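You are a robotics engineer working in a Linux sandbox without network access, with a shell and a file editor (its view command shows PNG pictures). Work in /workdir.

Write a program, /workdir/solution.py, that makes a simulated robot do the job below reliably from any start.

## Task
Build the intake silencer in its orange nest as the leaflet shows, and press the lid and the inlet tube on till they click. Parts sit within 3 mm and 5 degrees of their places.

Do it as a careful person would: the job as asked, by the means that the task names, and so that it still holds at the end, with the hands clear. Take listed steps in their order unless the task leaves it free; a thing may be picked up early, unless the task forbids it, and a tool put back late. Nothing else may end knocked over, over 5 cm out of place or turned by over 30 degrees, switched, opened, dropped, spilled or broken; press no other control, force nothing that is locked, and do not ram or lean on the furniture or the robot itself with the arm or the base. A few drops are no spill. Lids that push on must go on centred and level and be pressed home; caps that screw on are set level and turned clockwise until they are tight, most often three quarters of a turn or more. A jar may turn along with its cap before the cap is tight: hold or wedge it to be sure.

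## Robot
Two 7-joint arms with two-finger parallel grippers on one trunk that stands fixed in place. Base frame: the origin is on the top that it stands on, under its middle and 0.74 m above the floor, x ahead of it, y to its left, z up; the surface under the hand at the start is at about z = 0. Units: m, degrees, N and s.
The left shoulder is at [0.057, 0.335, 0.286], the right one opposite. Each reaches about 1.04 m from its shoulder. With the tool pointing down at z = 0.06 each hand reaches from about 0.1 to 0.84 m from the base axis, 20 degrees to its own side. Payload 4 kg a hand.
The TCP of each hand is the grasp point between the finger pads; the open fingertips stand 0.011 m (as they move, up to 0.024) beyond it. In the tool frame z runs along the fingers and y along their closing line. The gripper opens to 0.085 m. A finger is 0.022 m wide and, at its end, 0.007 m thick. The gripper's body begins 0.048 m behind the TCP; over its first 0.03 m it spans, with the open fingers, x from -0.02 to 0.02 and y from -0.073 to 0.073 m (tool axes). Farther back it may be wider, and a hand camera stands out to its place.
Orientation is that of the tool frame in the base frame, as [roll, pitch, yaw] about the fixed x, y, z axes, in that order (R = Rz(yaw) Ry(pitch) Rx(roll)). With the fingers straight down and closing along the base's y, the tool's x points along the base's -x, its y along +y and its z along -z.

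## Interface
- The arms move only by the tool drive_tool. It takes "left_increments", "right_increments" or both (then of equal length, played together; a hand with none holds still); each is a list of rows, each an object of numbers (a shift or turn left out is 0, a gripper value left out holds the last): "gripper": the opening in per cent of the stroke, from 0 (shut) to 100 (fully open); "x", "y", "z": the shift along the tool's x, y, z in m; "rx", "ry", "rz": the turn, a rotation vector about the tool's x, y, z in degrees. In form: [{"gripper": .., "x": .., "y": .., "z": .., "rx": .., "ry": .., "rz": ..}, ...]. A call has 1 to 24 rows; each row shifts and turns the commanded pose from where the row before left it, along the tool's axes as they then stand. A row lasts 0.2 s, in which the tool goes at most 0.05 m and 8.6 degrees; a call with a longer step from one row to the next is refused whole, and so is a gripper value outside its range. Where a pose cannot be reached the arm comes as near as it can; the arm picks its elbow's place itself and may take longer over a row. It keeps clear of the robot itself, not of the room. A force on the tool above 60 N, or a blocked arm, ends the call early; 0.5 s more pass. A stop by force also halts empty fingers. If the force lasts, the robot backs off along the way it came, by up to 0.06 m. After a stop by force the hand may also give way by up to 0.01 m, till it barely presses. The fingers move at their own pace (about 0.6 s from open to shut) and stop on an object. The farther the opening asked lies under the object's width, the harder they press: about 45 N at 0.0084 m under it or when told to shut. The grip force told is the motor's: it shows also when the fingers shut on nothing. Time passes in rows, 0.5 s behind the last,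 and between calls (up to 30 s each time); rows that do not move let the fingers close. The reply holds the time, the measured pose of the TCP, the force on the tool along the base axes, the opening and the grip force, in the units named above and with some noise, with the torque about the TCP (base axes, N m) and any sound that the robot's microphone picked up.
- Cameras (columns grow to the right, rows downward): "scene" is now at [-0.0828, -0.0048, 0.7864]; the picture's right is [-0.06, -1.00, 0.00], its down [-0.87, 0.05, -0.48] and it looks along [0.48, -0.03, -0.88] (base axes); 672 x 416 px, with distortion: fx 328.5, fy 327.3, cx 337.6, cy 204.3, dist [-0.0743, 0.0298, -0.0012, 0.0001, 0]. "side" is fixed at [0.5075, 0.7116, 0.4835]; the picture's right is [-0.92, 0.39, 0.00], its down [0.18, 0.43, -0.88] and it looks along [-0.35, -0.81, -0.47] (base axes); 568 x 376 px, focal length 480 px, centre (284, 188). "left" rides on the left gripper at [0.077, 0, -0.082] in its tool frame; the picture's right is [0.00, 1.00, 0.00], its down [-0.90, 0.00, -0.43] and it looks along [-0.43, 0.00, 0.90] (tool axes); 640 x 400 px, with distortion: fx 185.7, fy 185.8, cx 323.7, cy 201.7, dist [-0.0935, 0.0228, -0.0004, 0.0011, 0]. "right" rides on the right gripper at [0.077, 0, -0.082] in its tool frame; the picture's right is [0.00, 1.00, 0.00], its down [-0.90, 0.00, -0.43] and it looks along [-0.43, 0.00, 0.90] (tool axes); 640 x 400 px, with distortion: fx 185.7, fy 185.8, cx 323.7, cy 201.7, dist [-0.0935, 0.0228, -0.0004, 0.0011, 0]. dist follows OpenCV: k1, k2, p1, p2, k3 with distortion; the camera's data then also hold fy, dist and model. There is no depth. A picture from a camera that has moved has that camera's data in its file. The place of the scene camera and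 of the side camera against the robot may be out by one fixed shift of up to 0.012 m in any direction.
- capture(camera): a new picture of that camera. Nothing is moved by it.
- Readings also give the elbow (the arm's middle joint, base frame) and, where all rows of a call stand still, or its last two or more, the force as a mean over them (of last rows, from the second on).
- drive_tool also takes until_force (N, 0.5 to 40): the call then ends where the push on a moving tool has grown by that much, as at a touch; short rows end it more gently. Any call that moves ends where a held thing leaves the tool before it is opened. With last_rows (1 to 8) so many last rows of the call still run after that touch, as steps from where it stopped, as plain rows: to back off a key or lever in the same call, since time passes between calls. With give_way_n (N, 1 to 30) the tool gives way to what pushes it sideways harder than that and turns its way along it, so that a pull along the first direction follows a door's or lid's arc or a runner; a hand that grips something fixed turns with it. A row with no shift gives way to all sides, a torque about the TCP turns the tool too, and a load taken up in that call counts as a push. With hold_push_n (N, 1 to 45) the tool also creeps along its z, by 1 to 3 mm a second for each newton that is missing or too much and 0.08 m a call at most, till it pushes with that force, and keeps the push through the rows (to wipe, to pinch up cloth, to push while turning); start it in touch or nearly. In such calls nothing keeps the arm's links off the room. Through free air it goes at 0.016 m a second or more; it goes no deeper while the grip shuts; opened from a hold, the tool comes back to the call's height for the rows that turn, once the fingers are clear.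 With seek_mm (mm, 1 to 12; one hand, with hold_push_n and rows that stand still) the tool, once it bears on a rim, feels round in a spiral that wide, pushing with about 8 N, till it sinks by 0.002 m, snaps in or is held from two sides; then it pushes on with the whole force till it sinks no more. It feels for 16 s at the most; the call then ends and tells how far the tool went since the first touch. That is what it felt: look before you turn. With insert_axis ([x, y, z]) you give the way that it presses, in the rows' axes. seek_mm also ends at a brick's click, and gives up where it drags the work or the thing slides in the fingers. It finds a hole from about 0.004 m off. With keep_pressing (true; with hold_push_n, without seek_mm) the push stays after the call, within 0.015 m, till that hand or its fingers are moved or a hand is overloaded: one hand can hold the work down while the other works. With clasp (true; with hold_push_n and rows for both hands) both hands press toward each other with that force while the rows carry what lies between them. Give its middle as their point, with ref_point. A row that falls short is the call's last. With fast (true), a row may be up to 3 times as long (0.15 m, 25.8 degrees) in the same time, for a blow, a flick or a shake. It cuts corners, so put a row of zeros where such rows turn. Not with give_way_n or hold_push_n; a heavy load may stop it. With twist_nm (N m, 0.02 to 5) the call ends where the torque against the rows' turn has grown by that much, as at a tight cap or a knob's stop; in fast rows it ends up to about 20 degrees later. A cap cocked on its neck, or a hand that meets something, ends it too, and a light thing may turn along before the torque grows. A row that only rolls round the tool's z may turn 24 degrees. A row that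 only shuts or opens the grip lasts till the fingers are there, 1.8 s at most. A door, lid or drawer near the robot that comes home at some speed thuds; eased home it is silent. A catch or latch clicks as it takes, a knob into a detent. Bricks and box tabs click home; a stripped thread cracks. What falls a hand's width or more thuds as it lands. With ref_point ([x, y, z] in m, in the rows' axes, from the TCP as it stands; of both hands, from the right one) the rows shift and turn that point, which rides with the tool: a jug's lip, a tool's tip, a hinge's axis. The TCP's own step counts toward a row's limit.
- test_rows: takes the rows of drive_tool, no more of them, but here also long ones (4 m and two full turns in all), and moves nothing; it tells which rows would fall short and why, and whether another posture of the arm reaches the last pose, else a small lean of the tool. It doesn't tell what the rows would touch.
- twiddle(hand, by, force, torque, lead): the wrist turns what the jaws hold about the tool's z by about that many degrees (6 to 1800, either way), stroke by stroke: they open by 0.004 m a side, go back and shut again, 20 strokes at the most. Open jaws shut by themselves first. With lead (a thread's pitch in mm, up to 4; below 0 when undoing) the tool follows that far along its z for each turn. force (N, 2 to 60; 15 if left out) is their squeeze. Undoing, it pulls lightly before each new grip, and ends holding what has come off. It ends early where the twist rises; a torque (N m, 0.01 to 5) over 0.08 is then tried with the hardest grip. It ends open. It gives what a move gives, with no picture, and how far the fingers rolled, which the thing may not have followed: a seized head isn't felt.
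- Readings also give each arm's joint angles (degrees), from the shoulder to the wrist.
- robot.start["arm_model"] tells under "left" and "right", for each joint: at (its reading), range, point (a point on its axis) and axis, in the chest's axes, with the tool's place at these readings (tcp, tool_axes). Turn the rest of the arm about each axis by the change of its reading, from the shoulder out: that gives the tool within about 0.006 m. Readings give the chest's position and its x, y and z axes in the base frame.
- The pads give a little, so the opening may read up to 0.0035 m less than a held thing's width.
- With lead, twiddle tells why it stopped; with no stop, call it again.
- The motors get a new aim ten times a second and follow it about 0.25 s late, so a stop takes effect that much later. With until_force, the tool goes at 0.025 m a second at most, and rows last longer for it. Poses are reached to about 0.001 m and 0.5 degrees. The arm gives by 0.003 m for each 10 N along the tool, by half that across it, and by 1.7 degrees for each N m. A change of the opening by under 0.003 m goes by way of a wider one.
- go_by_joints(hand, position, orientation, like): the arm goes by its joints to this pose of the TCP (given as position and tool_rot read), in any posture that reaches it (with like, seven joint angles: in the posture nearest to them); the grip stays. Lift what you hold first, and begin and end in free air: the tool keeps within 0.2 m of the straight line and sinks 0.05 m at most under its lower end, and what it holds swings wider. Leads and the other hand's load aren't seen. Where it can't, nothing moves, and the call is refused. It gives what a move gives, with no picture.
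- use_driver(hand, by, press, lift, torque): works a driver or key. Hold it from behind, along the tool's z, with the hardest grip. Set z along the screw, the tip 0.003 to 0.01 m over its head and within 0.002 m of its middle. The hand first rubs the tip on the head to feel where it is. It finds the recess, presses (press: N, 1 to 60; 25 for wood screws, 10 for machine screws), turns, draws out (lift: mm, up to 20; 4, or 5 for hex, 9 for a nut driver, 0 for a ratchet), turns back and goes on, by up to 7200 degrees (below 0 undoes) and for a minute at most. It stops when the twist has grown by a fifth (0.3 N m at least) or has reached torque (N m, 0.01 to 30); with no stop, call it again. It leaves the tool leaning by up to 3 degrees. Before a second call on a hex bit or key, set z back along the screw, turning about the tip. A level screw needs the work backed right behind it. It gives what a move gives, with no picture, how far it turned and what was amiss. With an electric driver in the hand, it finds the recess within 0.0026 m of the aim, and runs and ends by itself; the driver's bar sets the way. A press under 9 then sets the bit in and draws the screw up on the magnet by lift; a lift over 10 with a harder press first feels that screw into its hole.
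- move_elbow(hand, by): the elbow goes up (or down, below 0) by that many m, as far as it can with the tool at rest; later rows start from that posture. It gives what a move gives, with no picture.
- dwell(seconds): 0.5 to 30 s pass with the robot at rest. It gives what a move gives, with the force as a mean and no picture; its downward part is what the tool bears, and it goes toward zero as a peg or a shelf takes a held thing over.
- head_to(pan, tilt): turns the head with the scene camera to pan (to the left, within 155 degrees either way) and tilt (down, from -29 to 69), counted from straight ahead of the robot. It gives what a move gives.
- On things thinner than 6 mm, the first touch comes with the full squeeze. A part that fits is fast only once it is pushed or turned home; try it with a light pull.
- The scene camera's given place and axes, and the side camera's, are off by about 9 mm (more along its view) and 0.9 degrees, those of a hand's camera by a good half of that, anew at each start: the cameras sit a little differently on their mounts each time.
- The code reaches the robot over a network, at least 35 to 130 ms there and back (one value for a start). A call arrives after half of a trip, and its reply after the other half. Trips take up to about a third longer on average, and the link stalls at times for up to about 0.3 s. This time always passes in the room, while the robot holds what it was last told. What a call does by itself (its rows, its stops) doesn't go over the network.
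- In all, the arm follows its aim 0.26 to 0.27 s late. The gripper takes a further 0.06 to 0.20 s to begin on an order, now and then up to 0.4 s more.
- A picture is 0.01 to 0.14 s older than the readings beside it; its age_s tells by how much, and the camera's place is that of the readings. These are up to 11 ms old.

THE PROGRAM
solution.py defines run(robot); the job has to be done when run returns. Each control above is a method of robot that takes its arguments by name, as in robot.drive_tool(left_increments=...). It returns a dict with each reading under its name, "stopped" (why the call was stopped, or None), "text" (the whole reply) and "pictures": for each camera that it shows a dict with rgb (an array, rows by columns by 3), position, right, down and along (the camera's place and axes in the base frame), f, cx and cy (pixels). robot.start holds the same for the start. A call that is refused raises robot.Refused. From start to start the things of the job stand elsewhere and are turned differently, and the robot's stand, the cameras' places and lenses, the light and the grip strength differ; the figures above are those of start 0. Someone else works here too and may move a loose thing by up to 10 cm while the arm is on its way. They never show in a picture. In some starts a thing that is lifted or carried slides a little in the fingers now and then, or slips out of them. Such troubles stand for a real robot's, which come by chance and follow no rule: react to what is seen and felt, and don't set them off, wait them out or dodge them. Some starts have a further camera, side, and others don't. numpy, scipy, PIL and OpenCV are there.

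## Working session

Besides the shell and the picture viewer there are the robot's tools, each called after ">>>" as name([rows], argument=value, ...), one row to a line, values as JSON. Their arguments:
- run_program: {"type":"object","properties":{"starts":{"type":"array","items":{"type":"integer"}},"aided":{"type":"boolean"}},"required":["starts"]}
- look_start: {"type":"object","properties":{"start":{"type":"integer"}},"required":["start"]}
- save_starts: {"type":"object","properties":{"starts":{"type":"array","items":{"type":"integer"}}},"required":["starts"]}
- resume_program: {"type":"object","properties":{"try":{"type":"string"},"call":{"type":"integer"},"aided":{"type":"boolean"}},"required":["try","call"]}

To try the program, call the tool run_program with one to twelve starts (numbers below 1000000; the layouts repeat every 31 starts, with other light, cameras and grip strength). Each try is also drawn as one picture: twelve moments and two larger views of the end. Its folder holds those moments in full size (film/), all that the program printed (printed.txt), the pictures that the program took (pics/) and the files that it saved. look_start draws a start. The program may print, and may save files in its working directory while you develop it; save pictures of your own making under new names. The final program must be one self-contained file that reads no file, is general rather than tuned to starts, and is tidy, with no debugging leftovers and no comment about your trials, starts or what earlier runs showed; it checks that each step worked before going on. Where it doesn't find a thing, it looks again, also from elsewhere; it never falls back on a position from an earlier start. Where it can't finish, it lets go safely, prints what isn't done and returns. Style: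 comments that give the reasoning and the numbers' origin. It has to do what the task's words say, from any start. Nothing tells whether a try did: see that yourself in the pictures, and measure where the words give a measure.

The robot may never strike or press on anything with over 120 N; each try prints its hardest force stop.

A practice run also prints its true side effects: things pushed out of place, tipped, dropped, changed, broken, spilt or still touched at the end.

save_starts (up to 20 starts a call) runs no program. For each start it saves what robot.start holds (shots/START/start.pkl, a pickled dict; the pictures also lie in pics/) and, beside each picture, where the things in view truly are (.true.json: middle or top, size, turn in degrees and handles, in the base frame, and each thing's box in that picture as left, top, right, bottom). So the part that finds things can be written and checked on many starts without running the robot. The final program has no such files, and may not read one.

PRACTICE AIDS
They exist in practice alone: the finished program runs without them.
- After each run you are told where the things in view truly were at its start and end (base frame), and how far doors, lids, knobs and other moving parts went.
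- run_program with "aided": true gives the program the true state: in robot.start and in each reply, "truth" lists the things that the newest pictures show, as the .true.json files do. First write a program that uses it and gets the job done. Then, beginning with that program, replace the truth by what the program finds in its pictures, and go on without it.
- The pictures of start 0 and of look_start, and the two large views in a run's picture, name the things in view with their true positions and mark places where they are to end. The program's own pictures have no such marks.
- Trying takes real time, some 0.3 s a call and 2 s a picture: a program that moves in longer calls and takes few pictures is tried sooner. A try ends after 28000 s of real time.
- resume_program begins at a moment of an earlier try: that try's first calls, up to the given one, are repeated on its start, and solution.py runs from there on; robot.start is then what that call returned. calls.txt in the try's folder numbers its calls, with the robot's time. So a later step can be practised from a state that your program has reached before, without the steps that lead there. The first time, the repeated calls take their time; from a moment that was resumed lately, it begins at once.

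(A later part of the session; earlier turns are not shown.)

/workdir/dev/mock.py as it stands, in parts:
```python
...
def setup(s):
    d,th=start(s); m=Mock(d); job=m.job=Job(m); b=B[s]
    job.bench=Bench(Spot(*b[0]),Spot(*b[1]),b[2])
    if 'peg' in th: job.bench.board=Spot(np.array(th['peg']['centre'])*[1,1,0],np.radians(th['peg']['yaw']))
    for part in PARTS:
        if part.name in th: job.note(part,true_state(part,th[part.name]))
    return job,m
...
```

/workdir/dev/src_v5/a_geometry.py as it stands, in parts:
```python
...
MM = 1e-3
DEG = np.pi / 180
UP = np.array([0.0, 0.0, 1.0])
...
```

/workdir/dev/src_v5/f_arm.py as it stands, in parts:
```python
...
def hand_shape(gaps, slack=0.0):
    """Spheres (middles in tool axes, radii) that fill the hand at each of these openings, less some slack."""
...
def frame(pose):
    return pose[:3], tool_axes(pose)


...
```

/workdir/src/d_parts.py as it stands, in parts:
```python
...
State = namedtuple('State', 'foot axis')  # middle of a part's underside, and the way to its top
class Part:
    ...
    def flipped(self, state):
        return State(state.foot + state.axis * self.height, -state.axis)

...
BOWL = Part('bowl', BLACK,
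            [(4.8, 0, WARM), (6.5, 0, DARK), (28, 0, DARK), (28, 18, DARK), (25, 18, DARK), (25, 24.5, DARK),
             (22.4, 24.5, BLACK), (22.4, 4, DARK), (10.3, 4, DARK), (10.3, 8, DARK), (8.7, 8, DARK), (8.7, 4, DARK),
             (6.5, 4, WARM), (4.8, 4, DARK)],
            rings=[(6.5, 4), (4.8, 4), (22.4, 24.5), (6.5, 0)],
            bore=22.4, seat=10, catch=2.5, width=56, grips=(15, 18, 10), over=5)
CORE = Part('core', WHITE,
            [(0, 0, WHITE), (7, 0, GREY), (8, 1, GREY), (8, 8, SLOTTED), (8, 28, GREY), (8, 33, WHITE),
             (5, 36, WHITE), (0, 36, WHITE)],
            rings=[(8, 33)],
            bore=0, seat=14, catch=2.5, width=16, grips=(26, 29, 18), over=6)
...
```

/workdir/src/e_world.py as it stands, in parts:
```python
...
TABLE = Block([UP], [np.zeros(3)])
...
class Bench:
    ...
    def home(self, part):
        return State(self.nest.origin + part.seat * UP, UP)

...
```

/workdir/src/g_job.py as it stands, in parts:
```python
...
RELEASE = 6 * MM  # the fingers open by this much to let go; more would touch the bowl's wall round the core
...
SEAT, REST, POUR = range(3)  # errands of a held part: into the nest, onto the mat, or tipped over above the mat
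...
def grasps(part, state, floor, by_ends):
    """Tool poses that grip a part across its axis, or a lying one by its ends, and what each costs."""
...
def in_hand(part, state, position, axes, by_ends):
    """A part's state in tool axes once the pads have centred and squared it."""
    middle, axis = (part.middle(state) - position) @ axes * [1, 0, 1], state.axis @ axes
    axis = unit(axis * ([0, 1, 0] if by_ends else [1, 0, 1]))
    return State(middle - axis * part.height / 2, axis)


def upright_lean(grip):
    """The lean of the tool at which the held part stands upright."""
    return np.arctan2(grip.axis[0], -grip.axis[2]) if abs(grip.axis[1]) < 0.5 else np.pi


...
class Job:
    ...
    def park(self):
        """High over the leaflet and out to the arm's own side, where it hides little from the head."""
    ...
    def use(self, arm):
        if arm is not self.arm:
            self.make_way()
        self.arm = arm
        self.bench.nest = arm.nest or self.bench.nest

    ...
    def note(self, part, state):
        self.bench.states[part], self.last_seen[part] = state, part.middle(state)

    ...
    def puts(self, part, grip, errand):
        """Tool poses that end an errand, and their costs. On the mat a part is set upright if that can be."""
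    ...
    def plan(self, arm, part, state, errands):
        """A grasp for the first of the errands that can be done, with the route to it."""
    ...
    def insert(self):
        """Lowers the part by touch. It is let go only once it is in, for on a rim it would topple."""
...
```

>>> run_program(starts=[76,92,93,94,95,96,97,98], aided=true)

```text
start 76: the program ran to its end; ended at 718 s after 289 calls; force stops 0; side effects: none; picture: runs/025_start76/film.png
truly, at the start (base frame, m): silencer bowl middle [0.191, -0.119, 0.013], turned 27.0 degrees; slotted core middle [0.276, -0.01, 0.028], turned -135.0 degrees; pleated element middle [0.28, 0.149, 0.016], turned -67.0 degrees; silencer lid middle [0.183, -0.231, 0.019], turned -157.0 degrees; inlet tube middle [0.284, -0.174, 0.023], turned -45.0 degrees; leaflet middle [0.583, -0.072, 0.133], turned -83.0 degrees; white peg board middle [0.37, -0.19, 0.009], turned -90.0 degrees
truly, at the end (base frame, m): silencer bowl middle [0.32, 0.001, 0.023], turned 61.0 degrees; slotted core middle [0.321, 0.001, 0.032], turned -7.0 degrees; pleated element middle [0.28, 0.149, 0.016], turned -67.0 degrees; silencer lid middle [0.183, -0.231, 0.019], turned -157.0 degrees; inlet tube middle [0.284, -0.174, 0.023], turned -45.0 degrees; white peg board middle [0.37, -0.19, 0.009], turned -90.0 degrees
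0.6, 1.0, 0.0] s0.90
#287 confirm free core at [320.0, 1.0, 32.0] tilt 1 err [-0.6, 0.2, 0.2] t0 off home [0.6, 1.0, 0.2] s0.92
#287 confirm flat bowl at [320.0, 1.0, 22.0] tilt 0 err [0.1, -0.1, -0.8] t0 off home [0.3, 0.8, 0.0] s0.59
the core is seated
FINAL core 0 [0.321, 0.001, 0.032]
stopped: Stuck('test ends here')
not done: element, lid, tube
END calls 289 pictures 61 cpu 288 sim [717.7]
                                                                                                                                                                                                                                                                                                                                                                                                                                                                                                                                                                                                                                                                                                                                                                                                                                                                                                                                                                                                                                                                                                                                                                                                                                                                                                                                                                                                                                                                                                                                                                                                                                                                                                                                                                                                                                                                                                                                                                                                                                                                                  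                                                                                                  .

start 92: the program ran to its end; ended at 450 s after 202 calls; force stops 0; side effects: none; picture: runs/025_start92/film.png
truly, at the start (base frame, m): silencer bowl middle [0.176, 0.15, 0.013], turned 12.0 degrees; slotted core middle [0.291, 0.136, 0.028], turned -147.0 degrees; pleated element middle [0.327, 0.255, 0.016], turned 102.0 degrees; silencer lid middle [0.181, 0.04, 0.019], turned 109.0 degrees; inlet tube middle [0.433, 0.113, 0.023], turned -48.0 degrees; white peg board middle [0.37, -0.09, 0.009], turned -90.0 degrees; leaflet middle [0.64, 0.07, 0.133], turned -93.0 degrees; blue elements bin middle [0.63, 0.72, 0.045], turned -88.0 degrees
truly, at the end (base frame, m): silencer bowl middle [0.319, 0.1, 0.023], turned 57.0 degrees; slotted core middle [0.319, 0.1, 0.032], turned 151.0 degrees; pleated element middle [0.408, 0.249, 0.016], turned 100.0 degrees; silencer lid middle [0.181, 0.04, 0.019], turned 109.0 degrees; inlet tube middle [0.433, 0.113, 0.023], turned -48.0 degrees; white peg board middle [0.37, -0.09, 0.009], turned -90.0 degrees
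, 0.0] s0.81
#200 confirm free core at [318.0, 100.0, 32.0] tilt 0 err [-1.4, -0.3, -0.4] t0 off home [-1.7, 0.1, -0.4] s0.89
#200 confirm flat bowl at [318.0, 100.0, 22.0] tilt 0 err [-0.5, -0.2, -0.8] t0 off home [-0.8, 0.3, 0.0] s0.54
the core is seated
FINAL core 0 [0.319, 0.1, 0.032]
stopped: Stuck('test ends here')
not done: element, lid, tube
END calls 202 pictures 44 cpu 152 sim [450.4]
                                                                                                                                                                                                                                                                                                                                                                                                                                                                                                                                                                                                                                                                                                                                                                                                                                                                                                                                                                                                                                                                                                                                                                                                                                                                                                                                                                                                                                                                                                                                                                                                                                                                                                                                                                                                                                                                                                                                                                                                                                                                                  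                                                                                                  .

start 93: the program ran to its end; ended at 665 s after 306 calls; force stops 0; side effects: none; picture: runs/025_start93/film.png
truly, at the start (base frame, m): silencer bowl middle [0.364, -0.022, 0.013], turned -117.0 degrees; slotted core middle [0.294, 0.129, 0.018], turned -9.0 degrees; pleated element middle [0.306, 0.197, 0.016], turned 39.0 degrees; silencer lid middle [0.238, -0.16, 0.019], turned 31.0 degrees; inlet tube middle [0.137, -0.178, 0.023], turned 178.0 degrees; leaflet middle [0.547, 0.138, 0.133], turned -86.0 degrees; white peg board middle [0.32, -0.14, 0.009], turned -90.0 degrees
truly, at the end (base frame, m): silencer bowl middle [0.27, 0.049, 0.023], turned -119.0 degrees; slotted core middle [0.27, 0.049, 0.032], turned 174.0 degrees; pleated element middle [0.306, 0.197, 0.016], turned 39.0 degrees; silencer lid middle [0.238, -0.16, 0.019], turned 31.0 degrees; inlet tube middle [0.137, -0.178, 0.023], turned 178.0 degrees; leaflet middle [0.547, 0.138, 0.133], turned -86.0 degrees; white peg board middle [0.32, -0.14, 0.009], turned -90.0 degrees
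0, -0.9, 0.0] s0.79
#304 confirm free core at [270.0, 49.0, 33.0] tilt 1 err [0.1, -0.2, 0.6] t0 off home [0.1, -0.8, 0.6] s0.88
#304 confirm flat bowl at [271.0, 50.0, 22.0] tilt 0 err [1.0, 1.5, -0.8] t0 off home [1.0, 0.9, 0.0] s0.52
the core is seated
FINAL core 0 [0.27, 0.049, 0.032]
stopped: Stuck('test ends here')
not done: element, lid, tube
END calls 306 pictures 68 cpu 284 sim [665.4]
                                                                                                                                                                                                                                                                                                                                                                                                                                                                                                                                                                                                                                                                                                                                                                                                                                                                                                                                                                                                                                                                                                                                                                                                                                                                                                                                                                                                                                                                                                                                                                                                                                                                                                                                                                                                                                                                                                                                                                                                                                                                                  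                                                                                                  .

start 94: the program ran to its end; ended at 855 s after 387 calls; force stops 0; side effects: none; picture: runs/025_start94/film.png
truly, at the start (base frame, m): silencer bowl middle [0.425, -0.054, 0.013], turned 88.0 degrees; slotted core middle [0.359, -0.024, 0.028], turned 21.0 degrees; pleated element middle [0.365, 0.174, 0.016], turned 66.0 degrees; silencer lid middle [0.233, -0.211, 0.019], turned 176.0 degrees; inlet tube middle [0.325, -0.074, 0.023], turned 152.0 degrees; leaflet middle [0.613, -0.037, 0.133], turned -98.0 degrees; white peg board middle [0.37, -0.19, 0.009], turned -90.0 degrees
truly, at the end (base frame, m): silencer bowl middle [0.32, 0.001, 0.023], turned 89.0 degrees; slotted core middle [0.271, 0.147, 0.018], turned 29.0 degrees; pleated element middle [0.365, 0.174, 0.016], turned 66.0 degrees; silencer lid middle [0.233, -0.211, 0.019], turned 176.0 degrees; inlet tube middle [0.325, -0.074, 0.023], turned 152.0 degrees; white peg board middle [0.37, -0.19, 0.009], turned -90.0 degrees
err [-0.4, -0.9, 0.0] t180 s0.80
trouble: no grasp for the core
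#385 identify core [271.0, 146.0, 18.0] | element at [366.0, 175.0, 15.0] tilt 0 err [0.6, 0.6, -0.8] t0 s0.82; core at [272.0, 147.0, 20.0] tilt 0 err [0.5, 0.5, 1.9] t180 s0.82
trouble: no grasp for the core
stopped: Stuck('the core would not go in')
not done: core, element, lid, tube
END calls 387 pictures 84 cpu 293 sim [855.2]
                                                                                                                                                                                                                                                                                                                                                                                                                                                                                                                                                                                                                                                                                                                                                                                                                                                                                                                                                                                                                                                                                                                                                                                                                                                                                                                                                                                                                                                                                                                                                                                                                                                                                                                                                                                                                                                                                                                                                                                                                                                                                                                                                  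                                  .

start 95: the program ran to its end; ended at 709 s after 362 calls; force stops 0; side effects: none; picture: runs/025_start95/film.png
truly, at the start (base frame, m): silencer bowl middle [0.832, 0.107, 0.013], turned -77.0 degrees; slotted core middle [0.661, 0.003, 0.018], turned -25.0 degrees; pleated element middle [0.577, -0.072, 0.016], turned -74.0 degrees; silencer lid middle [0.718, -0.008, 0.019], turned 90.0 degrees; inlet tube middle [0.334, 0.092, 0.023], turned -149.0 degrees; leaflet middle [0.597, -0.274, 0.133], turned -177.0 degrees; white peg board middle [0.36, -0.02, 0.009], turned -180.0 degrees
truly, at the end (base frame, m): silencer bowl middle [0.549, 0.03, 0.023], turned -74.0 degrees; slotted core middle [0.55, 0.03, 0.032], turned 149.0 degrees; pleated element middle [0.577, -0.072, 0.016], turned -74.0 degrees; silencer lid middle [0.718, -0.008, 0.019], turned 90.0 degrees; inlet tube middle [0.334, 0.092, 0.023], turned -149.0 degrees; leaflet middle [0.597, -0.274, 0.133], turned -177.0 degrees; white peg board middle [0.36, -0.02, 0.009], turned -180.0 degrees
0.2, 0.0] s0.61
#359 confirm free core at [549.0, 29.0, 34.0] tilt 0 err [-0.8, -0.6, 1.7] t0 off home [-0.6, -0.4, 1.7] s0.92
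#359 confirm flat bowl at [549.0, 29.0, 22.0] tilt 0 err [0.2, -0.7, -0.8] t0 off home [-0.6, -0.5, 0.0] s0.47
the core is seated
FINAL core 0 [0.55, 0.03, 0.032]
stopped: Stuck('test ends here')
not done: element, lid, tube
END calls 362 pictures 74 cpu 237 sim [708.8]
                                                                                                                                                                                                                                                                                                                                                                                                                                                                                                                                                                                                                                                                                                                                                                                                                                                                                                                                                                                                                                                                                                                                                                                                                                                                                                                                                                                                                                                                                                                                                                                                                                                                                                                                                                                                                                                                                                                                                                                                                                                                                                                                                                                    .

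start 96: the program ran to its end; ended at 466 s after 240 calls; force stops 0; side effects: none; picture: runs/025_start96/film.png
truly, at the start (base frame, m): silencer bowl middle [0.351, 0.165, 0.013], turned -41.0 degrees; slotted core middle [0.184, 0.043, 0.018], turned 81.0 degrees; pleated element middle [0.094, 0.053, 0.016], turned 62.0 degrees; silencer lid middle [0.247, 0.144, 0.019], turned -93.0 degrees; inlet tube middle [0.22, -0.105, 0.023], turned 142.0 degrees; leaflet middle [0.525, -0.105, 0.133], turned -92.0 degrees; white peg board middle [0.32, -0.19, 0.009], turned -90.0 degrees; blue elements bin middle [0.58, 0.62, 0.045], turned -88.0 degrees
truly, at the end (base frame, m): silencer bowl middle [0.27, -0.001, 0.023], turned 5.0 degrees; slotted core middle [0.271, 0.0, 0.032], turned -116.0 degrees; pleated element middle [0.094, 0.053, 0.016], turned 62.0 degrees; silencer lid middle [0.247, 0.144, 0.019], turned -93.0 degrees; inlet tube middle [0.22, -0.105, 0.023], turned 142.0 degrees; white peg board middle [0.32, -0.19, 0.009], turned -90.0 degrees; leaflet middle [0.525, -0.105, 0.133], turned -92.0 degrees
 -0.2, 0.0] s0.80
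#238 confirm free core at [271.0, -1.0, 32.0] tilt 0 err [-0.3, -0.7, 0.3] t0 off home [0.8, -0.3, 0.3] s0.92
#238 confirm flat bowl at [270.0, -1.0, 22.0] tilt 0 err [0.5, -0.1, -0.8] t0 off home [0.6, -0.7, 0.0] s0.60
the core is seated
FINAL core 0 [0.271, 0.0, 0.032]
stopped: Stuck('test ends here')
not done: element, lid, tube
END calls 240 pictures 51 cpu 115 sim [466.4]
                                                                                                                                                                                                                                                                                                                                                                                                                                                                                                                                                                                                                                                                                                                                                                                                                                                                                                                                                                                                                                                                                                                                                                                                                                                                                                                                                                                                                                                                                                                                                                                                                                                                                                                                                                                                                                                                                                                                                                                                                                                                                                    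                                                                                .

start 97: the program ran to its end; ended at 384 s after 182 calls; force stops 0; side effects: none; picture: runs/025_start97/film.png
truly, at the start (base frame, m): silencer bowl middle [0.364, 0.294, 0.013], turned -178.0 degrees; slotted core middle [0.118, -0.085, 0.018], turned -40.0 degrees; pleated element middle [0.361, 0.178, 0.016], turned -75.0 degrees; silencer lid middle [0.415, -0.086, 0.019], turned -63.0 degrees; inlet tube middle [0.205, -0.094, 0.023], turned -107.0 degrees; white peg board middle [0.32, -0.14, 0.009], turned -90.0 degrees; leaflet middle [0.577, 0.067, 0.133], turned -88.0 degrees
truly, at the end (base frame, m): silencer bowl middle [0.27, 0.051, 0.023], turned -165.0 degrees; slotted core middle [0.27, 0.05, 0.032], turned -100.0 degrees; pleated element middle [0.361, 0.178, 0.016], turned -75.0 degrees; silencer lid middle [0.415, -0.086, 0.019], turned -63.0 degrees; inlet tube middle [0.205, -0.094, 0.023], turned -107.0 degrees; white peg board middle [0.32, -0.14, 0.009], turned -90.0 degrees
.1, 0.6, 0.0] s0.80
#180 confirm free core at [270.0, 51.0, 32.0] tilt 0 err [-0.4, 1.1, 0.1] t0 off home [-0.0, 0.7, 0.1] s0.92
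#180 confirm flat bowl at [270.0, 52.0, 22.0] tilt 0 err [-0.2, 0.5, -0.8] t0 off home [0.1, 1.2, 0.0] s0.53
the core is seated
FINAL core 0 [0.27, 0.05, 0.032]
stopped: Stuck('test ends here')
not done: element, lid, tube
END calls 182 pictures 40 cpu 165 sim [384.1]
                                                                                                                                                                                                                                                                                                                                                                                                                                                                                                                                                                                                                                                                                                                                                                                                                                                                                                                                                                                                                                                                                                                                                                                                                                                                                                                                                                                                                                                                                                                                                                                                                                                                                                                                                                                                                                                                                                                                                                                                                                                                                                                                                                                    .

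start 98: the program ran to its end; ended at 722 s after 317 calls; force stops 0; side effects: none; picture: runs/025_start98/film.png
truly, at the start (base frame, m): silencer bowl middle [0.219, 0.356, 0.013], turned -160.0 degrees; slotted core middle [0.458, -0.144, 0.018], turned -56.0 degrees; pleated element middle [0.329, 0.26, 0.016], turned 85.0 degrees; silencer lid middle [0.193, -0.041, 0.019], turned 30.0 degrees; inlet tube middle [0.227, 0.041, 0.023], turned 10.0 degrees; white peg board middle [0.37, -0.09, 0.009], turned -90.0 degrees; leaflet middle [0.6, 0.019, 0.133], turned -85.0 degrees
truly, at the end (base frame, m): silencer bowl middle [0.32, 0.1, 0.023], turned -160.0 degrees; slotted core middle [0.191, 0.109, 0.018], turned 27.0 degrees; pleated element middle [0.329, 0.26, 0.016], turned 85.0 degrees; silencer lid middle [0.193, -0.041, 0.019], turned 30.0 degrees; inlet tube middle [0.227, 0.041, 0.023], turned 10.0 degrees; white peg board middle [0.37, -0.09, 0.009], turned -90.0 degrees
t 0 err [-0.1, -0.2, 0.0] t0 s0.69
trouble: no grasp for the core
#315 identify core [191.0, 108.0, 20.0] | core at [191.0, 108.0, 20.0] tilt 1 err [-0.1, -0.5, 2.1] t180 s0.77; tube at [227.0, 41.0, 23.0] tilt 0 err [-0.4, 0.3, 0.0] t0 s0.67
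trouble: no grasp for the core
stopped: Stuck('the core would not go in')
not done: core, element, lid, tube
END calls 317 pictures 70 cpu 255 sim [722.2]
                                                                                                                                                                                                                                                                                                                                                                                                                                                                                                                                                                                                                                                                                                                                                                                                                                                                                                                                                                                                                                                                                                                                                                                                                                                                                                                                                                                                                                                                                                                                                                                                                                                                                                                                                                                                                                                                                                                                                                                                                                                                                                                                                                                    .
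```

```bash
cd /workdir; for s in 94 98; do echo == $s; grep "DROPPED\|PICK\|trouble\|ends\|seated\|stopped" runs/025_start$s/printed.txt | cut -c1-170 | uniq -c | head -40; done; grep -n "def puts" -A 32 src/g_job.py; for s in 76 92 93 95 96 97; do echo == $s; grep "DROPPED\|PICK\|trouble\|ends\|seated\|stopped" runs/025_start$s/printed.txt | cut -c1-150 | uniq -c | head -40; done
```

```text
== 94
      1 #43 PICK right bowl at [425.0, -53.0, 12.0] tilt 0 err [-0.2, 1.0, -0.7] t0 yaw/lean [-30.0, 0.0] seat 20.0
      1 the bowl is seated
      1 #67 PICK right core at [360.0, -23.0, 28.0] tilt 0 err [0.5, 1.2, 0.0] t0 yaw/lean [-45.0, 0.0] seat 20.0
      1 #79 DROPPED core off 13.6 now [-4.0, -8.0, 30.0] tilt 40
      1 trouble: forced drop
      1 #89 PICK right bowl at [320.0, 1.0, 22.0] tilt 0 err [0.4, 0.8, -0.8] t0 yaw/lean [-120.0, -30.0] POUR 20.0
      1 the bowl is seated
      1 #127 ends kept
      1 #128 PICK right core at [222.0, 71.0, 8.0] tilt 90 err [0.2, 0.7, 0.0] t90 yaw/lean [-80.0, -45.0] REST 20.0
      1 #146 PICK right core at [227.0, 166.0, 18.0] tilt 0 err [-0.1, 0.4, 0.0] t0 yaw/lean [-120.0, 0.0] seat 20.0
      1 #158 DROPPED core off 13.6 now [6.0, -6.0, 30.0] tilt 41
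      1 trouble: forced drop
      1 #168 PICK right bowl at [320.0, 1.0, 22.0] tilt 0 err [0.4, -0.2, -0.8] t0 yaw/lean [-45.0, -30.0] POUR 20.0
      1 the bowl is seated
     19 trouble: no grasp for the core
      1 stopped: Stuck('the core would not go in')
== 98
      1 #45 PICK right bowl at [218.0, 356.0, 12.0] tilt 0 err [-0.7, -0.1, -0.7] t0 yaw/lean [-120.0, 10.0] seat 20.0
      1 the bowl is seated
      1 #69 PICK right core at [458.0, -144.0, 18.0] tilt 0 err [-0.2, -0.3, 0.0] t0 yaw/lean [135.0, 0.0] seat 20.0
      1 #81 DROPPED core off 14.9 now [4.0, 8.0, 30.0] tilt 41
      1 trouble: forced drop
      1 #91 PICK right bowl at [320.0, 100.0, 22.0] tilt 0 err [-0.5, -1.4, -0.8] t0 yaw/lean [-60.0, -30.0] POUR 20.0
      1 the bowl is seated
     22 trouble: no grasp for the core
      1 stopped: Stuck('the core would not go in')
331:    def puts(self, part, grip, errand):
332-        """Tool poses that end an errand, and their costs. On the mat a part is set upright if that can be."""
333-        lean, bench = upright_lean(grip), self.bench
334-        upright = abs(lean) < 50 * DEG  # the hand cannot lean farther over the table
335-        if errand == SEAT:
336-            yaw = YAWS if upright else YAWS[:0]
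337-            return poses_holding(bench.home(part).foot, grip.foot, yaw, np.full(len(yaw), lean)), np.zeros(len(yaw))
338-        height = part.height / 2
339-        if errand == POUR:  # 20 degrees past level, and as low as the hand's body may then go
340-            lean, height = lean + 110 * DEG, 0.06
341-        elif not upright:  # the part goes on its side, for another grasp
342-            lean, height = (lean - np.sign(lean) * 90 * DEG) * (abs(grip.axis[1]) < 0.5), part.radius
343-        spots = bench.free_spots(part, self.last_seen.get(part, bench.nest.origin))[:24:3]
344-        rank, yaw = grid(np.arange(len(spots)), YAWS).T
345-        middles = spots[rank.astype(int)] + height * UP
346-        poses = poses_holding(middles, part.middle(grip), yaw, np.full(len(yaw), lean))
347-        if upright:
348-            return poses, 0.15 * rank
349-        # That next grasp leans 45 degrees over the part's top end, so the hand needs room and reach on that side.
350-        axes = tool_axes(poses) @ grip.axis
351-        hand = middles + np.linspace(0.12, WRIST_TO_TCP, 3)[:, None, None] * unit(axes + UP)
352-        room = clearance(bench.furniture() + [arm.column for arm in self.arms], hand).min(0)
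353-        stretch = np.min([np.abs(norm(hand[-1] - arm.shoulder) - 0.48) for arm in self.arms], 0)
354-        repeats = sum((norm(middles - old.foot) < 0.05) * (axes @ old.axis > 0.8) for old in self.laid)
355-        return poses, 0.15 * rank + 6 * ramp(room, 0.11, 0.06) + 6 * ramp(stretch, 0.1, 0.2) + 3 * repeats
356-
357-    def carries(self, arm, load, errand, start=None):
358-        """Routes for a held part. The real grip may be 1.5 mm off the planned one, and is granted that."""
359-        bench, (part, grip, width) = self.bench, load
360-        top = max([RING_TOP] + [other.seat + other.height for other in bench.seated])
361-        drop = {SEAT: HEADROOM + top - part.seat, REST: HEADROOM + 4 * MM, POUR: 0.0}[errand]
362-        shape = hand_shape([width, width + RELEASE], 0.0 if start else 1.5 * MM)
363-        return arm.routes(*self.puts(part, grip, errand), shape, bench.things(skip=part), drop,
== 76
      1 #44 PICK left bowl at [191.0, -119.0, 12.0] tilt 0 err [-0.2, -0.2, -0.7] t0 yaw/lean [45.0, 0.0] seat 20.0
      1 the bowl is seated
      1 #68 PICK left core at [276.0, -10.0, 28.0] tilt 0 err [-0.4, -0.5, 0.0] t0 yaw/lean [30.0, 0.0] seat 20.0
      1 #80 DROPPED core off 5.1 now [-9.0, 0.0, 30.0] tilt 41
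      1 trouble: forced drop
      1 #90 PICK left bowl at [320.0, -0.0, 22.0] tilt 0 err [0.8, -0.4, -0.8] t0 yaw/lean [150.0, -30.0] POUR 20.0
      1 the bowl is seated
      1 #132 ends kept
      1 #133 PICK left core at [220.0, 67.0, 8.0] tilt 90 err [-0.0, -0.4, 0.0] t90 yaw/lean [70.0, -45.0] seat 20.0
      1 trouble: stopped in row 8 (left hand): the held thing left the tool
      1 #154 ends kept
      1 #155 PICK left core at [220.0, 64.0, 8.0] tilt 90 err [0.4, -0.2, 0.0] t90 yaw/lean [70.0, -45.0] seat 20.0
      1 trouble: the core is no longer where it was
      1 #172 ends kept
      1 #173 PICK left core at [220.0, 64.0, 8.0] tilt 90 err [0.1, -0.1, 0.0] t90 yaw/lean [69.0, -45.0] seat 20.0
      1 #186 DROPPED core off 7.2 now [-9.0, 0.0, 30.0] tilt 41
      1 trouble: forced drop
      1 #196 PICK left bowl at [320.0, -0.0, 22.0] tilt 0 err [0.8, -0.4, -0.8] t0 yaw/lean [105.0, -30.0] POUR 20.0
      1 the bowl is seated
      1 #228 ends kept
      1 #229 PICK left core at [205.0, -12.0, 8.0] tilt 90 err [-0.4, -0.6, 0.0] t90 yaw/lean [180.0, 0.0] REST 20.0
      1 #251 ends kept
      1 #252 PICK right core at [191.0, -0.0, 8.0] tilt 90 err [-0.6, 0.8, 0.0] t90 yaw/lean [255.0, -45.0] REST 20.0
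      1 #270 PICK right core at [181.0, 80.0, 18.0] tilt 0 err [0.3, 0.4, 0.0] t0 yaw/lean [-30.0, 0.0] seat 20.0
      1 the core is seated
      1 stopped: Stuck('test ends here')
== 92
      1 #43 PICK right bowl at [175.0, 150.0, 12.0] tilt 0 err [-0.6, -0.3, -0.7] t0 yaw/lean [-60.0, 0.0] seat 20.0
      1 the bowl is seated
      1 #67 PICK right core at [290.0, 137.0, 28.0] tilt 0 err [-1.2, 0.7, 0.0] t0 yaw/lean [-60.0, 0.0] seat 20.0
      1 #79 DROPPED core off 13.6 now [-45.0, 132.0, 8.0] tilt 90
      1 trouble: forced drop
      1 #96 ends kept
      1 #97 PICK right core at [273.0, 231.0, 8.0] tilt 90 err [-1.0, -0.8, 0.0] t90 yaw/lean [-150.0, 10.0] REST 20.0
      1 #118 ends kept
      1 #119 PICK left core at [225.0, 265.0, 8.0] tilt 90 err [-0.2, -0.7, 0.0] t90 yaw/lean [195.0, -45.0] seat 20.0
      1 #132 DROPPED core off 10.7 now [-15.0, -2.0, 36.0] tilt 16
      1 trouble: forced drop
      1 #142 PICK left bowl at [320.0, 100.0, 22.0] tilt 0 err [1.1, 0.0, -0.8] t0 yaw/lean [60.0, -30.0] POUR 20.0
      1 the bowl is seated
      1 #182 ends kept
      1 #183 PICK right core at [241.0, 208.0, 8.0] tilt 90 err [-1.2, -0.5, 0.0] t90 yaw/lean [-121.0, 45.0] seat 20.0
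      1 the core is seated
      1 stopped: Stuck('test ends here')
== 93
      1 #42 PICK right bowl at [364.0, -23.0, 12.0] tilt 0 err [0.1, -0.6, -0.7] t0 yaw/lean [-75.0, 0.0] seat 20.0
      1 the bowl is seated
      1 #66 PICK right core at [294.0, 128.0, 18.0] tilt 0 err [0.2, -0.6, 0.0] t0 yaw/lean [-135.0, 0.0] seat 20.0
      1 trouble: stopped in row 12 (right hand): the held thing left the tool
      1 #93 ends kept
      1 #94 PICK right core at [289.0, 139.0, 8.0] tilt 90 err [0.2, -0.5, 0.0] t90 yaw/lean [-90.0, 0.0] REST 20.0
      1 #116 ends kept
      1 #117 PICK right core at [191.0, 190.0, 8.0] tilt 90 err [-0.3, -0.2, 0.0] t90 yaw/lean [1.0, 20.0] REST 20.0
      1 #140 ends kept
      1 #141 PICK right core at [177.0, 214.0, 8.0] tilt 90 err [0.2, 0.2, 0.0] t90 yaw/lean [-45.0, 45.0] seat 20.0
      1 #154 DROPPED core off 25.0 now [87.0, -52.0, 8.0] tilt 90
      1 trouble: forced drop
      1 #174 ends kept
      1 #175 PICK right core at [357.0, -3.0, 8.0] tilt 90 err [0.4, -1.0, 0.0] t90 yaw/lean [-191.0, 45.0] seat 20.0
      1 trouble: stopped in row 8 (right hand): the held thing left the tool
      1 #193 ends kept
      1 #194 PICK right core at [354.0, -0.0, 8.0] tilt 90 err [0.4, -0.3, 0.0] t90 yaw/lean [-191.0, 45.0] seat 20.0
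      1 #207 DROPPED core off 16.1 now [-8.0, -4.0, 30.0] tilt 40
      1 trouble: forced drop
      1 #217 PICK right bowl at [270.0, 50.0, 22.0] tilt 0 err [-0.0, 0.6, -0.8] t0 yaw/lean [-135.0, -30.0] POUR 20.0
      1 the bowl is seated
      1 #262 ends FLIPPED
      1 #263 PICK right core at [137.0, 126.0, 8.0] tilt 90 err [0.9, -2.2, 0.0] t90 yaw/lean [-71.0, 0.0] REST 20.0
      1 #286 ends kept
      1 #287 PICK right core at [104.0, 144.0, 8.0] tilt 90 err [0.6, -0.7, 0.0] t90 yaw/lean [-15.0, -45.0] seat 20.0
      1 the core is seated
      1 stopped: Stuck('test ends here')
== 95
      1 #51 PICK left bowl at [915.0, 118.0, 12.0] tilt 0 err [-0.2, -0.6, -1.2] t0 yaw/lean [165.0, 45.0] REST 20.0
      1 #68 PICK left bowl at [792.0, 95.0, 12.0] tilt 2 err [-0.3, -0.5, -1.4] t0 yaw/lean [165.0, 20.0] seat 20.0
      1 the bowl is seated
      1 #92 PICK left core at [661.0, 3.0, 18.0] tilt 0 err [-0.2, -0.2, 0.0] t0 yaw/lean [-165.0, 0.0] seat 20.0
      1 trouble: stopped in row 9 (left hand): the held thing left the tool
      1 #113 PICK left core at [661.0, 2.0, 18.0] tilt 0 err [-0.3, -0.4, 0.0] t0 yaw/lean [165.0, 0.0] seat 20.0
      1 #125 DROPPED core off 11.2 now [-4.0, 0.0, 27.0] tilt 90
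      1 trouble: forced drop
      1 #135 PICK left bowl at [550.0, 30.0, 22.0] tilt 0 err [0.8, -0.2, -0.8] t0 yaw/lean [90.0, -30.0] POUR 20.0
      1 trouble: the bowl stopped short of its seat
      1 trouble: stopped in row 10 (left hand): the held thing left the tool
      1 #194 PICK left bowl at [550.0, 29.0, 22.0] tilt 0 err [0.1, -1.1, -0.8] t0 yaw/lean [105.0, 0.0] seat 20.0
      1 the bowl is seated
      1 #229 ends kept
      1 #230 PICK left core at [555.0, 229.0, 8.0] tilt 90 err [-0.4, 0.1, 0.0] t90 yaw/lean [206.0, -30.0] REST 20.0
      1 #252 ends kept
      1 #253 PICK left core at [550.0, 191.0, 10.0] tilt 92 err [-0.3, -0.2, 1.6] t90 yaw/lean [76.0, 55.0] seat 20.0
      1 #266 DROPPED core off 8.7 now [11.0, -10.0, 37.0] tilt 25
      1 trouble: forced drop
      1 #276 PICK left bowl at [550.0, 30.0, 22.0] tilt 0 err [-0.2, -1.2, -0.8] t0 yaw/lean [90.0, -30.0] POUR 20.0
      1 the bowl is seated
      1 #320 ends kept
      1 #321 PICK left core at [552.0, 251.0, 8.0] tilt 90 err [-0.7, 0.1, 0.0] t90 yaw/lean [270.0, 45.0] seat 20.0
      1 trouble: stopped in row 10 (left hand): the held thing left the tool
      1 #341 ends kept
      1 #342 PICK left core at [553.0, 196.0, 8.0] tilt 90 err [0.0, 0.3, 0.0] t90 yaw/lean [-264.0, 45.0] seat 20.0
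      1 the core is seated
      1 stopped: Stuck('test ends here')
== 96
      1 #42 PICK left bowl at [351.0, 165.0, 12.0] tilt 0 err [0.0, -0.4, -0.7] t0 yaw/lean [105.0, 0.0] seat 20.0
      1 the bowl is seated
      1 #70 PICK left core at [184.0, 42.0, 18.0] tilt 0 err [-0.1, -0.6, 0.0] t0 yaw/lean [150.0, 0.0] seat 20.0
      1 #82 DROPPED core off 23.3 now [0.0, 3.0, 27.0] tilt 90
      1 trouble: forced drop
      1 #92 PICK left bowl at [270.0, -0.0, 22.0] tilt 0 err [-0.1, -0.4, -0.8] t0 yaw/lean [45.0, -30.0] POUR 20.0
      1 the bowl is seated
      1 #132 ends kept
      1 #133 PICK left core at [261.0, -103.0, 8.0] tilt 90 err [-0.1, -0.4, 0.0] t90 yaw/lean [33.0, 45.0] seat 20.0
      1 #146 DROPPED core off 5.9 now [6.0, -7.0, 30.0] tilt 40
      1 trouble: forced drop
      1 #156 PICK left bowl at [270.0, -0.0, 22.0] tilt 0 err [-1.1, -0.4, -0.8] t0 yaw/lean [135.0, -30.0] POUR 20.0
      1 the bowl is seated
      1 #197 ends kept
      1 #198 PICK left core at [304.0, -102.0, 8.0] tilt 90 err [-0.1, 0.1, 0.0] t90 yaw/lean [131.0, 0.0] REST 20.0
      1 #220 ends kept
      1 #221 PICK left core at [159.0, -192.0, 8.0] tilt 90 err [-0.5, -0.3, 0.0] t90 yaw/lean [15.0, 45.0] seat 20.0
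      1 the core is seated
      1 stopped: Stuck('test ends here')
== 97
      1 #43 PICK left bowl at [364.0, 294.0, 12.0] tilt 0 err [-0.4, 0.0, -0.7] t0 yaw/lean [90.0, 0.0] seat 20.0
      1 the bowl is seated
      1 #67 PICK left core at [118.0, -86.0, 18.0] tilt 0 err [-0.4, -0.6, 0.0] t0 yaw/lean [30.0, 0.0] seat 20.0
      1 #79 DROPPED core off 24.8 now [66.0, -8.0, 8.0] tilt 90
      1 trouble: forced drop
      1 #96 ends kept
      1 #97 PICK left core at [336.0, 40.0, 8.0] tilt 90 err [-0.4, -0.9, 0.0] t90 yaw/lean [63.0, 45.0] seat 7.0
      1 #110 DROPPED core off 24.1 now [2.0, 1.0, 27.0] tilt 90
      1 trouble: forced drop
      1 #120 PICK left bowl at [270.0, 49.0, 22.0] tilt 0 err [-1.0, -0.5, -0.8] t0 yaw/lean [60.0, -30.0] POUR 20.0
      1 the bowl is seated
      1 #162 ends kept
      1 #163 PICK right core at [257.0, 295.0, 8.0] tilt 90 err [-0.5, -0.1, 0.0] t90 yaw/lean [-43.0, 45.0] seat 20.0
      1 the core is seated
      1 stopped: Stuck('test ends here')
```

```bash
cd /workdir; cat dev/mock.py; cat dev/mockall.sh
```

```text
"""Kinematic stand-in for the robot: checks the planner on all layouts with true states."""
from lib import *
B={**pickle.load(open('/workdir/dev/bench2_0.pkl','rb')),**pickle.load(open('/workdir/dev/bench2_1.pkl','rb'))}
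class Mock:
    Refused=RuntimeError
    def __init__(s,d): s.start=d; s.r=dict(d); s.n=0; s.rows=0
    def test_rows(s,**k): return {'text':'every row is in reach'}
    def drive_tool(s,**k):
        s.n+=1
        for arm in s.job.arms:
            rows=k.get(arm.name+'_increments')
            if not rows: continue
            p,R,q=arm.position,arm.axes,arm.joints[None]; s.r=dict(s.r); assert len(rows)<=24
            for r in rows:
                d=np.array([r.get(c,0) for c in 'xyz']); w=np.array([r.get(c,0) for c in ('rx','ry','rz')]); assert norm(d)<=.05 and norm(w)<=8.6,(d,w)
                p=p+R@d; R=R@Rotation.from_rotvec(w,degrees=True).as_matrix(); x,y,z=R.T; s.rows+=1
                q,pts,e=arm.follow(q,np.r_[p,np.arctan2(-y[0],y[1]),np.arctan2(x[2],-z[2])][None])
                if 'gripper' in r: s.r[arm.name+'_finger_gap']=r['gripper']*.00085
            s.r[arm.name+'_position']=p; s.r[arm.name+'_tool_rot']=Rotation.from_matrix(R).as_euler('xyz',degrees=True); s.r[arm.name+'_joint angles']=np.degrees(q[0]); s.elbow=pts[0,3]
        s.r['stopped']=None; s.r['text']=''; return s.r
def true_state(part,t):
    if t['tilt']<20: ax=UP
    else: ax=heading(np.radians(t['yaw']))
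    return State(np.array(t['centre'])-ax*part.height/2,ax)
def setup(s):
    d,th=start(s); m=Mock(d); job=m.job=Job(m); b=B[s]
    job.bench=Bench(Spot(*b[0]),Spot(*b[1]),b[2])
    if 'peg' in th: job.bench.board=Spot(np.array(th['peg']['centre'])*[1,1,0],np.radians(th['peg']['yaw']))
    for part in PARTS:
        if part.name in th: job.note(part,true_state(part,th[part.name]))
    return job,m
class FV:
    def __init__(s,arm): s.position=arm.position+arm.axes@arm.camera; s.axes=arm.axes@np.array([[0,1,0],[-.9,0,-.43],[-.43,0,.9]]).T
Arm.picture=lambda a: FV(a)
def play(job,part,may=True):
    msg=''
    for k in range(4):
        st=job.bench.states[part]; job.use(job.ranked_arms(part,st,[SEAT,REST])[0]); arm=job.arm
        v=[job.look(part.middle(st))]; job.look(part.middle(st),v)
        p=job.plan(arm,part,st,[SEAT,REST] if may else [REST])
        if p is None: return msg+f'{part.name}:NOPLAN'
        arm.travel(p.route,p.width); arm.plumb(p.route.path[-1,2],.02); g=in_hand(part,st,arm.position+np.random.normal(0,.0006,3),arm.axes,p.width!=part.width); job.load=Load(part,g,p.width); job.bench.states.pop(part)
        msg+=f'{part.name}:{arm.name[0]}{round(arm.pose[4]/DEG)}'+('' if (p.errand==SEAT) else 'R')+('n' if p.spare<.01 else '')+('E' if p.width!=part.width else '')+' '
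        z0=arm.position[2]; r=job.carry(p.errand); goal=r.path[-1]; msg+=f'^{(r.path[:,2].max()-z0)/MM:.0f} '; arm.plumb(goal[2],.02,goal); job.release()
        if (p.errand==SEAT):
            job.bench.states[part]=job.bench.home(part); pt=job.bench.home(part).foot+part.height*UP
            
            if part.snaps: job.clicked=True; job.push_home(part); job.clicked=False
            job.look_twice(pt,distance=.14); job.bench.seated.append(part)
        if (p.errand==SEAT) or not may: return msg
    return msg+'LOOP'
if __name__=='__main__':
  for s in (map(int,sys.argv[1:]) if sys.argv[1:] else range(31)):
    t=time.time(); job,m=setup(s); msg=''
    try:
        for job.arm in job.arms: job.park()
        msg+=str([np.round(a.position[:2],2).tolist() for a in job.arms])
        for arm in job.arms:
            job.use(arm); vs=[]; ys=[]
            for dist in (.24,.15,.22,.14): vs.append(job.look(job.bench.nest.origin+PLATE_TOP*UP,vs[-2:],dist,bool(vs))); ys.append(round(arm.pose[3]/DEG))
            if s%8==0: msg+=f' {ys} '
        if s in (24,25): msg+=play(job,CORE,False)
        for part in PARTS:
            if part in job.bench.states: msg+=play(job,part)
            if part is BOWL and os.environ.get('POUR'):
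                st=job.bench.home(BOWL); job.use(job.ranked_arms(BOWL,st,[POUR])[0]); arm=job.arm; p=job.plan(arm,BOWL,st,[POUR])
                if p is None: msg+='POUR:NOPLAN'; break
                arm.travel(p.route,p.width); arm.plumb(p.route.path[-1,2],.02); job.load=Load(BOWL,in_hand(BOWL,st,arm.position+np.random.normal(0,.0006,3),arm.axes,False),p.width); job.bench.states.pop(BOWL); job.bench.seated.pop()
                msg+=f'POUR {arm.name} {np.round(arm.pose[3:]/DEG)} z{arm.pose[2]/MM:.1f} spare {p.spare}'; job.last_seen[BOWL]=job.carry(REST).path[-1,:3]*[1,1,.5]; p0=arm.pose; r=job.carry(POUR); msg+=f' zmax {r.path[:,2].max():.3f} d {norm(r.path[-1,:2]-p0[:2]):.3f} dyaw {(r.path[-1,3]-p0[3])/DEG:.0f}'; g=r.path[-1]; arm.travel(r._replace(path=r.path[::-1],hover=r.path[RISE-1,2])); msg+=f' -> {np.round(g[:3],3)} {np.round(g[3:]/DEG)}'; job.carry(SEAT); job.load=None; break
        job.park()
    except Upset as e: msg+=' UPSET '+str(e)
    print(s,msg,m.n,m.rows,round(time.time()-t),flush=True)
cd /workdir/dev; export OMP_NUM_THREADS=1
timeout 550 python3 mock.py 1 3 5 7 9 11 13 15 17 19 21 23 25 27 29 2>&1 | cut -c1-250 > /tmp/m1.txt &  timeout 550 python3 mock.py 0 2 4 6 8 10 12 14 16 18 20 22 24 26 28 30 2>&1 | cut -c1-250 > /tmp/m2.txt; wait
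cat /tmp/m1.txt /tmp/m2.txt | sed 's/\[\[.*\]\]//; s/\[[-0-9, ]*\]//g' | sort -n
```

```bash
cd /workdir/dev; export OMP_NUM_THREADS=1; cat > /tmp/inv.py <<'E'
import sys; sys.path.insert(0,'/workdir/dev')
from mock import *
job,m=setup(1)
for job.arm in job.arms: job.park()
b=job.bench; b.states[BOWL]=b.home(BOWL); b.seated=[BOWL]
st=CORE.flipped(State(np.array([0.271,0.147,0]),UP)); job.note(CORE,st)
arm=job.arms[0]; job.use(arm)
poses,costs,width=grasps(CORE,st,0,False)
things=b.things(skip=CORE)
for pose in poses[(np.abs(poses[:,3]-90*DEG)<1e-3)]:
    g=in_hand(CORE,st,*frame(pose),False); puts=job.puts(CORE,g,REST)[0][:24]
    room=arm.room(puts,hand_shape([width,width+RELEASE]),[TABLE]+things).max(initial=0)
    print(np.round(pose[2]/MM,1),round(pose[4]/DEG),'upright',round(upright_lean(g)/DEG),'put',np.round(puts[0,2]/MM,1),round(puts[0,4]/DEG),'room',round(room/MM,1),'pickroom',np.round(arm.room(pose[None],hand_shape([width,width+.02]),[TABLE]+things)/MM,1))
print(job.plan(arm,CORE,st,[SEAT,REST]))
E
python3 /tmp/inv.py | cut -c1-200 | head -60
```

```text
29.0 0 upright 180 put 8.0 90 room 0.0 pickroom [4.]
27.0 0 upright 180 put 8.0 90 room 0.0 pickroom [2.]
37.0 0 upright 180 put 8.0 90 room 0.0 pickroom [12.]
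28.7 10 upright -170 put 11.3 -80 room 0.0 pickroom [2.2]
28.5 10 upright -170 put 11.3 -80 room 0.0 pickroom [2.]
36.7 10 upright -170 put 11.3 -80 room 0.0 pickroom [10.2]
28.7 -10 upright 170 put 11.3 80 room 0.0 pickroom [2.2]
28.5 -10 upright 170 put 11.3 80 room 0.0 pickroom [2.]
36.7 -10 upright 170 put 11.3 80 room 0.0 pickroom [10.2]
29.3 20 upright -160 put 14.5 -70 room 0.0 pickroom [2.]
29.3 20 upright -160 put 14.5 -70 room 0.0 pickroom [2.]
35.9 20 upright -160 put 14.5 -70 room 0.0 pickroom [8.6]
29.3 -20 upright 160 put 14.5 70 room 0.0 pickroom [2.]
29.3 -20 upright 160 put 14.5 70 room 0.0 pickroom [2.]
35.9 -20 upright 160 put 14.5 70 room 0.0 pickroom [8.6]
29.2 30 upright -150 put 17.5 -60 room 0.0 pickroom [2.]
29.2 30 upright -150 put 17.5 -60 room 0.0 pickroom [2.]
34.5 30 upright -150 put 17.5 -60 room 0.0 pickroom [7.3]
29.2 -30 upright 150 put 17.5 60 room 0.0 pickroom [2.]
29.2 -30 upright 150 put 17.5 60 room 0.0 pickroom [2.]
34.5 -30 upright 150 put 17.5 60 room 0.0 pickroom [7.3]
27.5 45 upright -135 put 21.4 -45 room 0.0 pickroom [2.]
27.5 45 upright -135 put 21.4 -45 room 0.0 pickroom [2.]
31.4 45 upright -135 put 21.4 -45 room 0.0 pickroom [6.]
27.5 -45 upright 135 put 21.4 45 room 0.0 pickroom [-19.8]
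27.5 -45 upright 135 put 21.4 45 room 0.0 pickroom [-19.8]
31.4 -45 upright 135 put 21.4 45 room 0.0 pickroom [-18.7]
25.4 55 upright -125 put 23.6 -35 room 0.0 pickroom [2.]
25.4 55 upright -125 put 23.6 -35 room 0.0 pickroom [2.]
28.9 55 upright -125 put 23.6 -35 room 0.0 pickroom [5.5]
22.5 65 upright -115 put 25.2 -25 room 0.0 pickroom [2.]
22.5 65 upright -115 put 25.2 -25 room 0.0 pickroom [2.]
26.0 65 upright -115 put 25.2 -25 room 0.0 pickroom [5.5]
None
```

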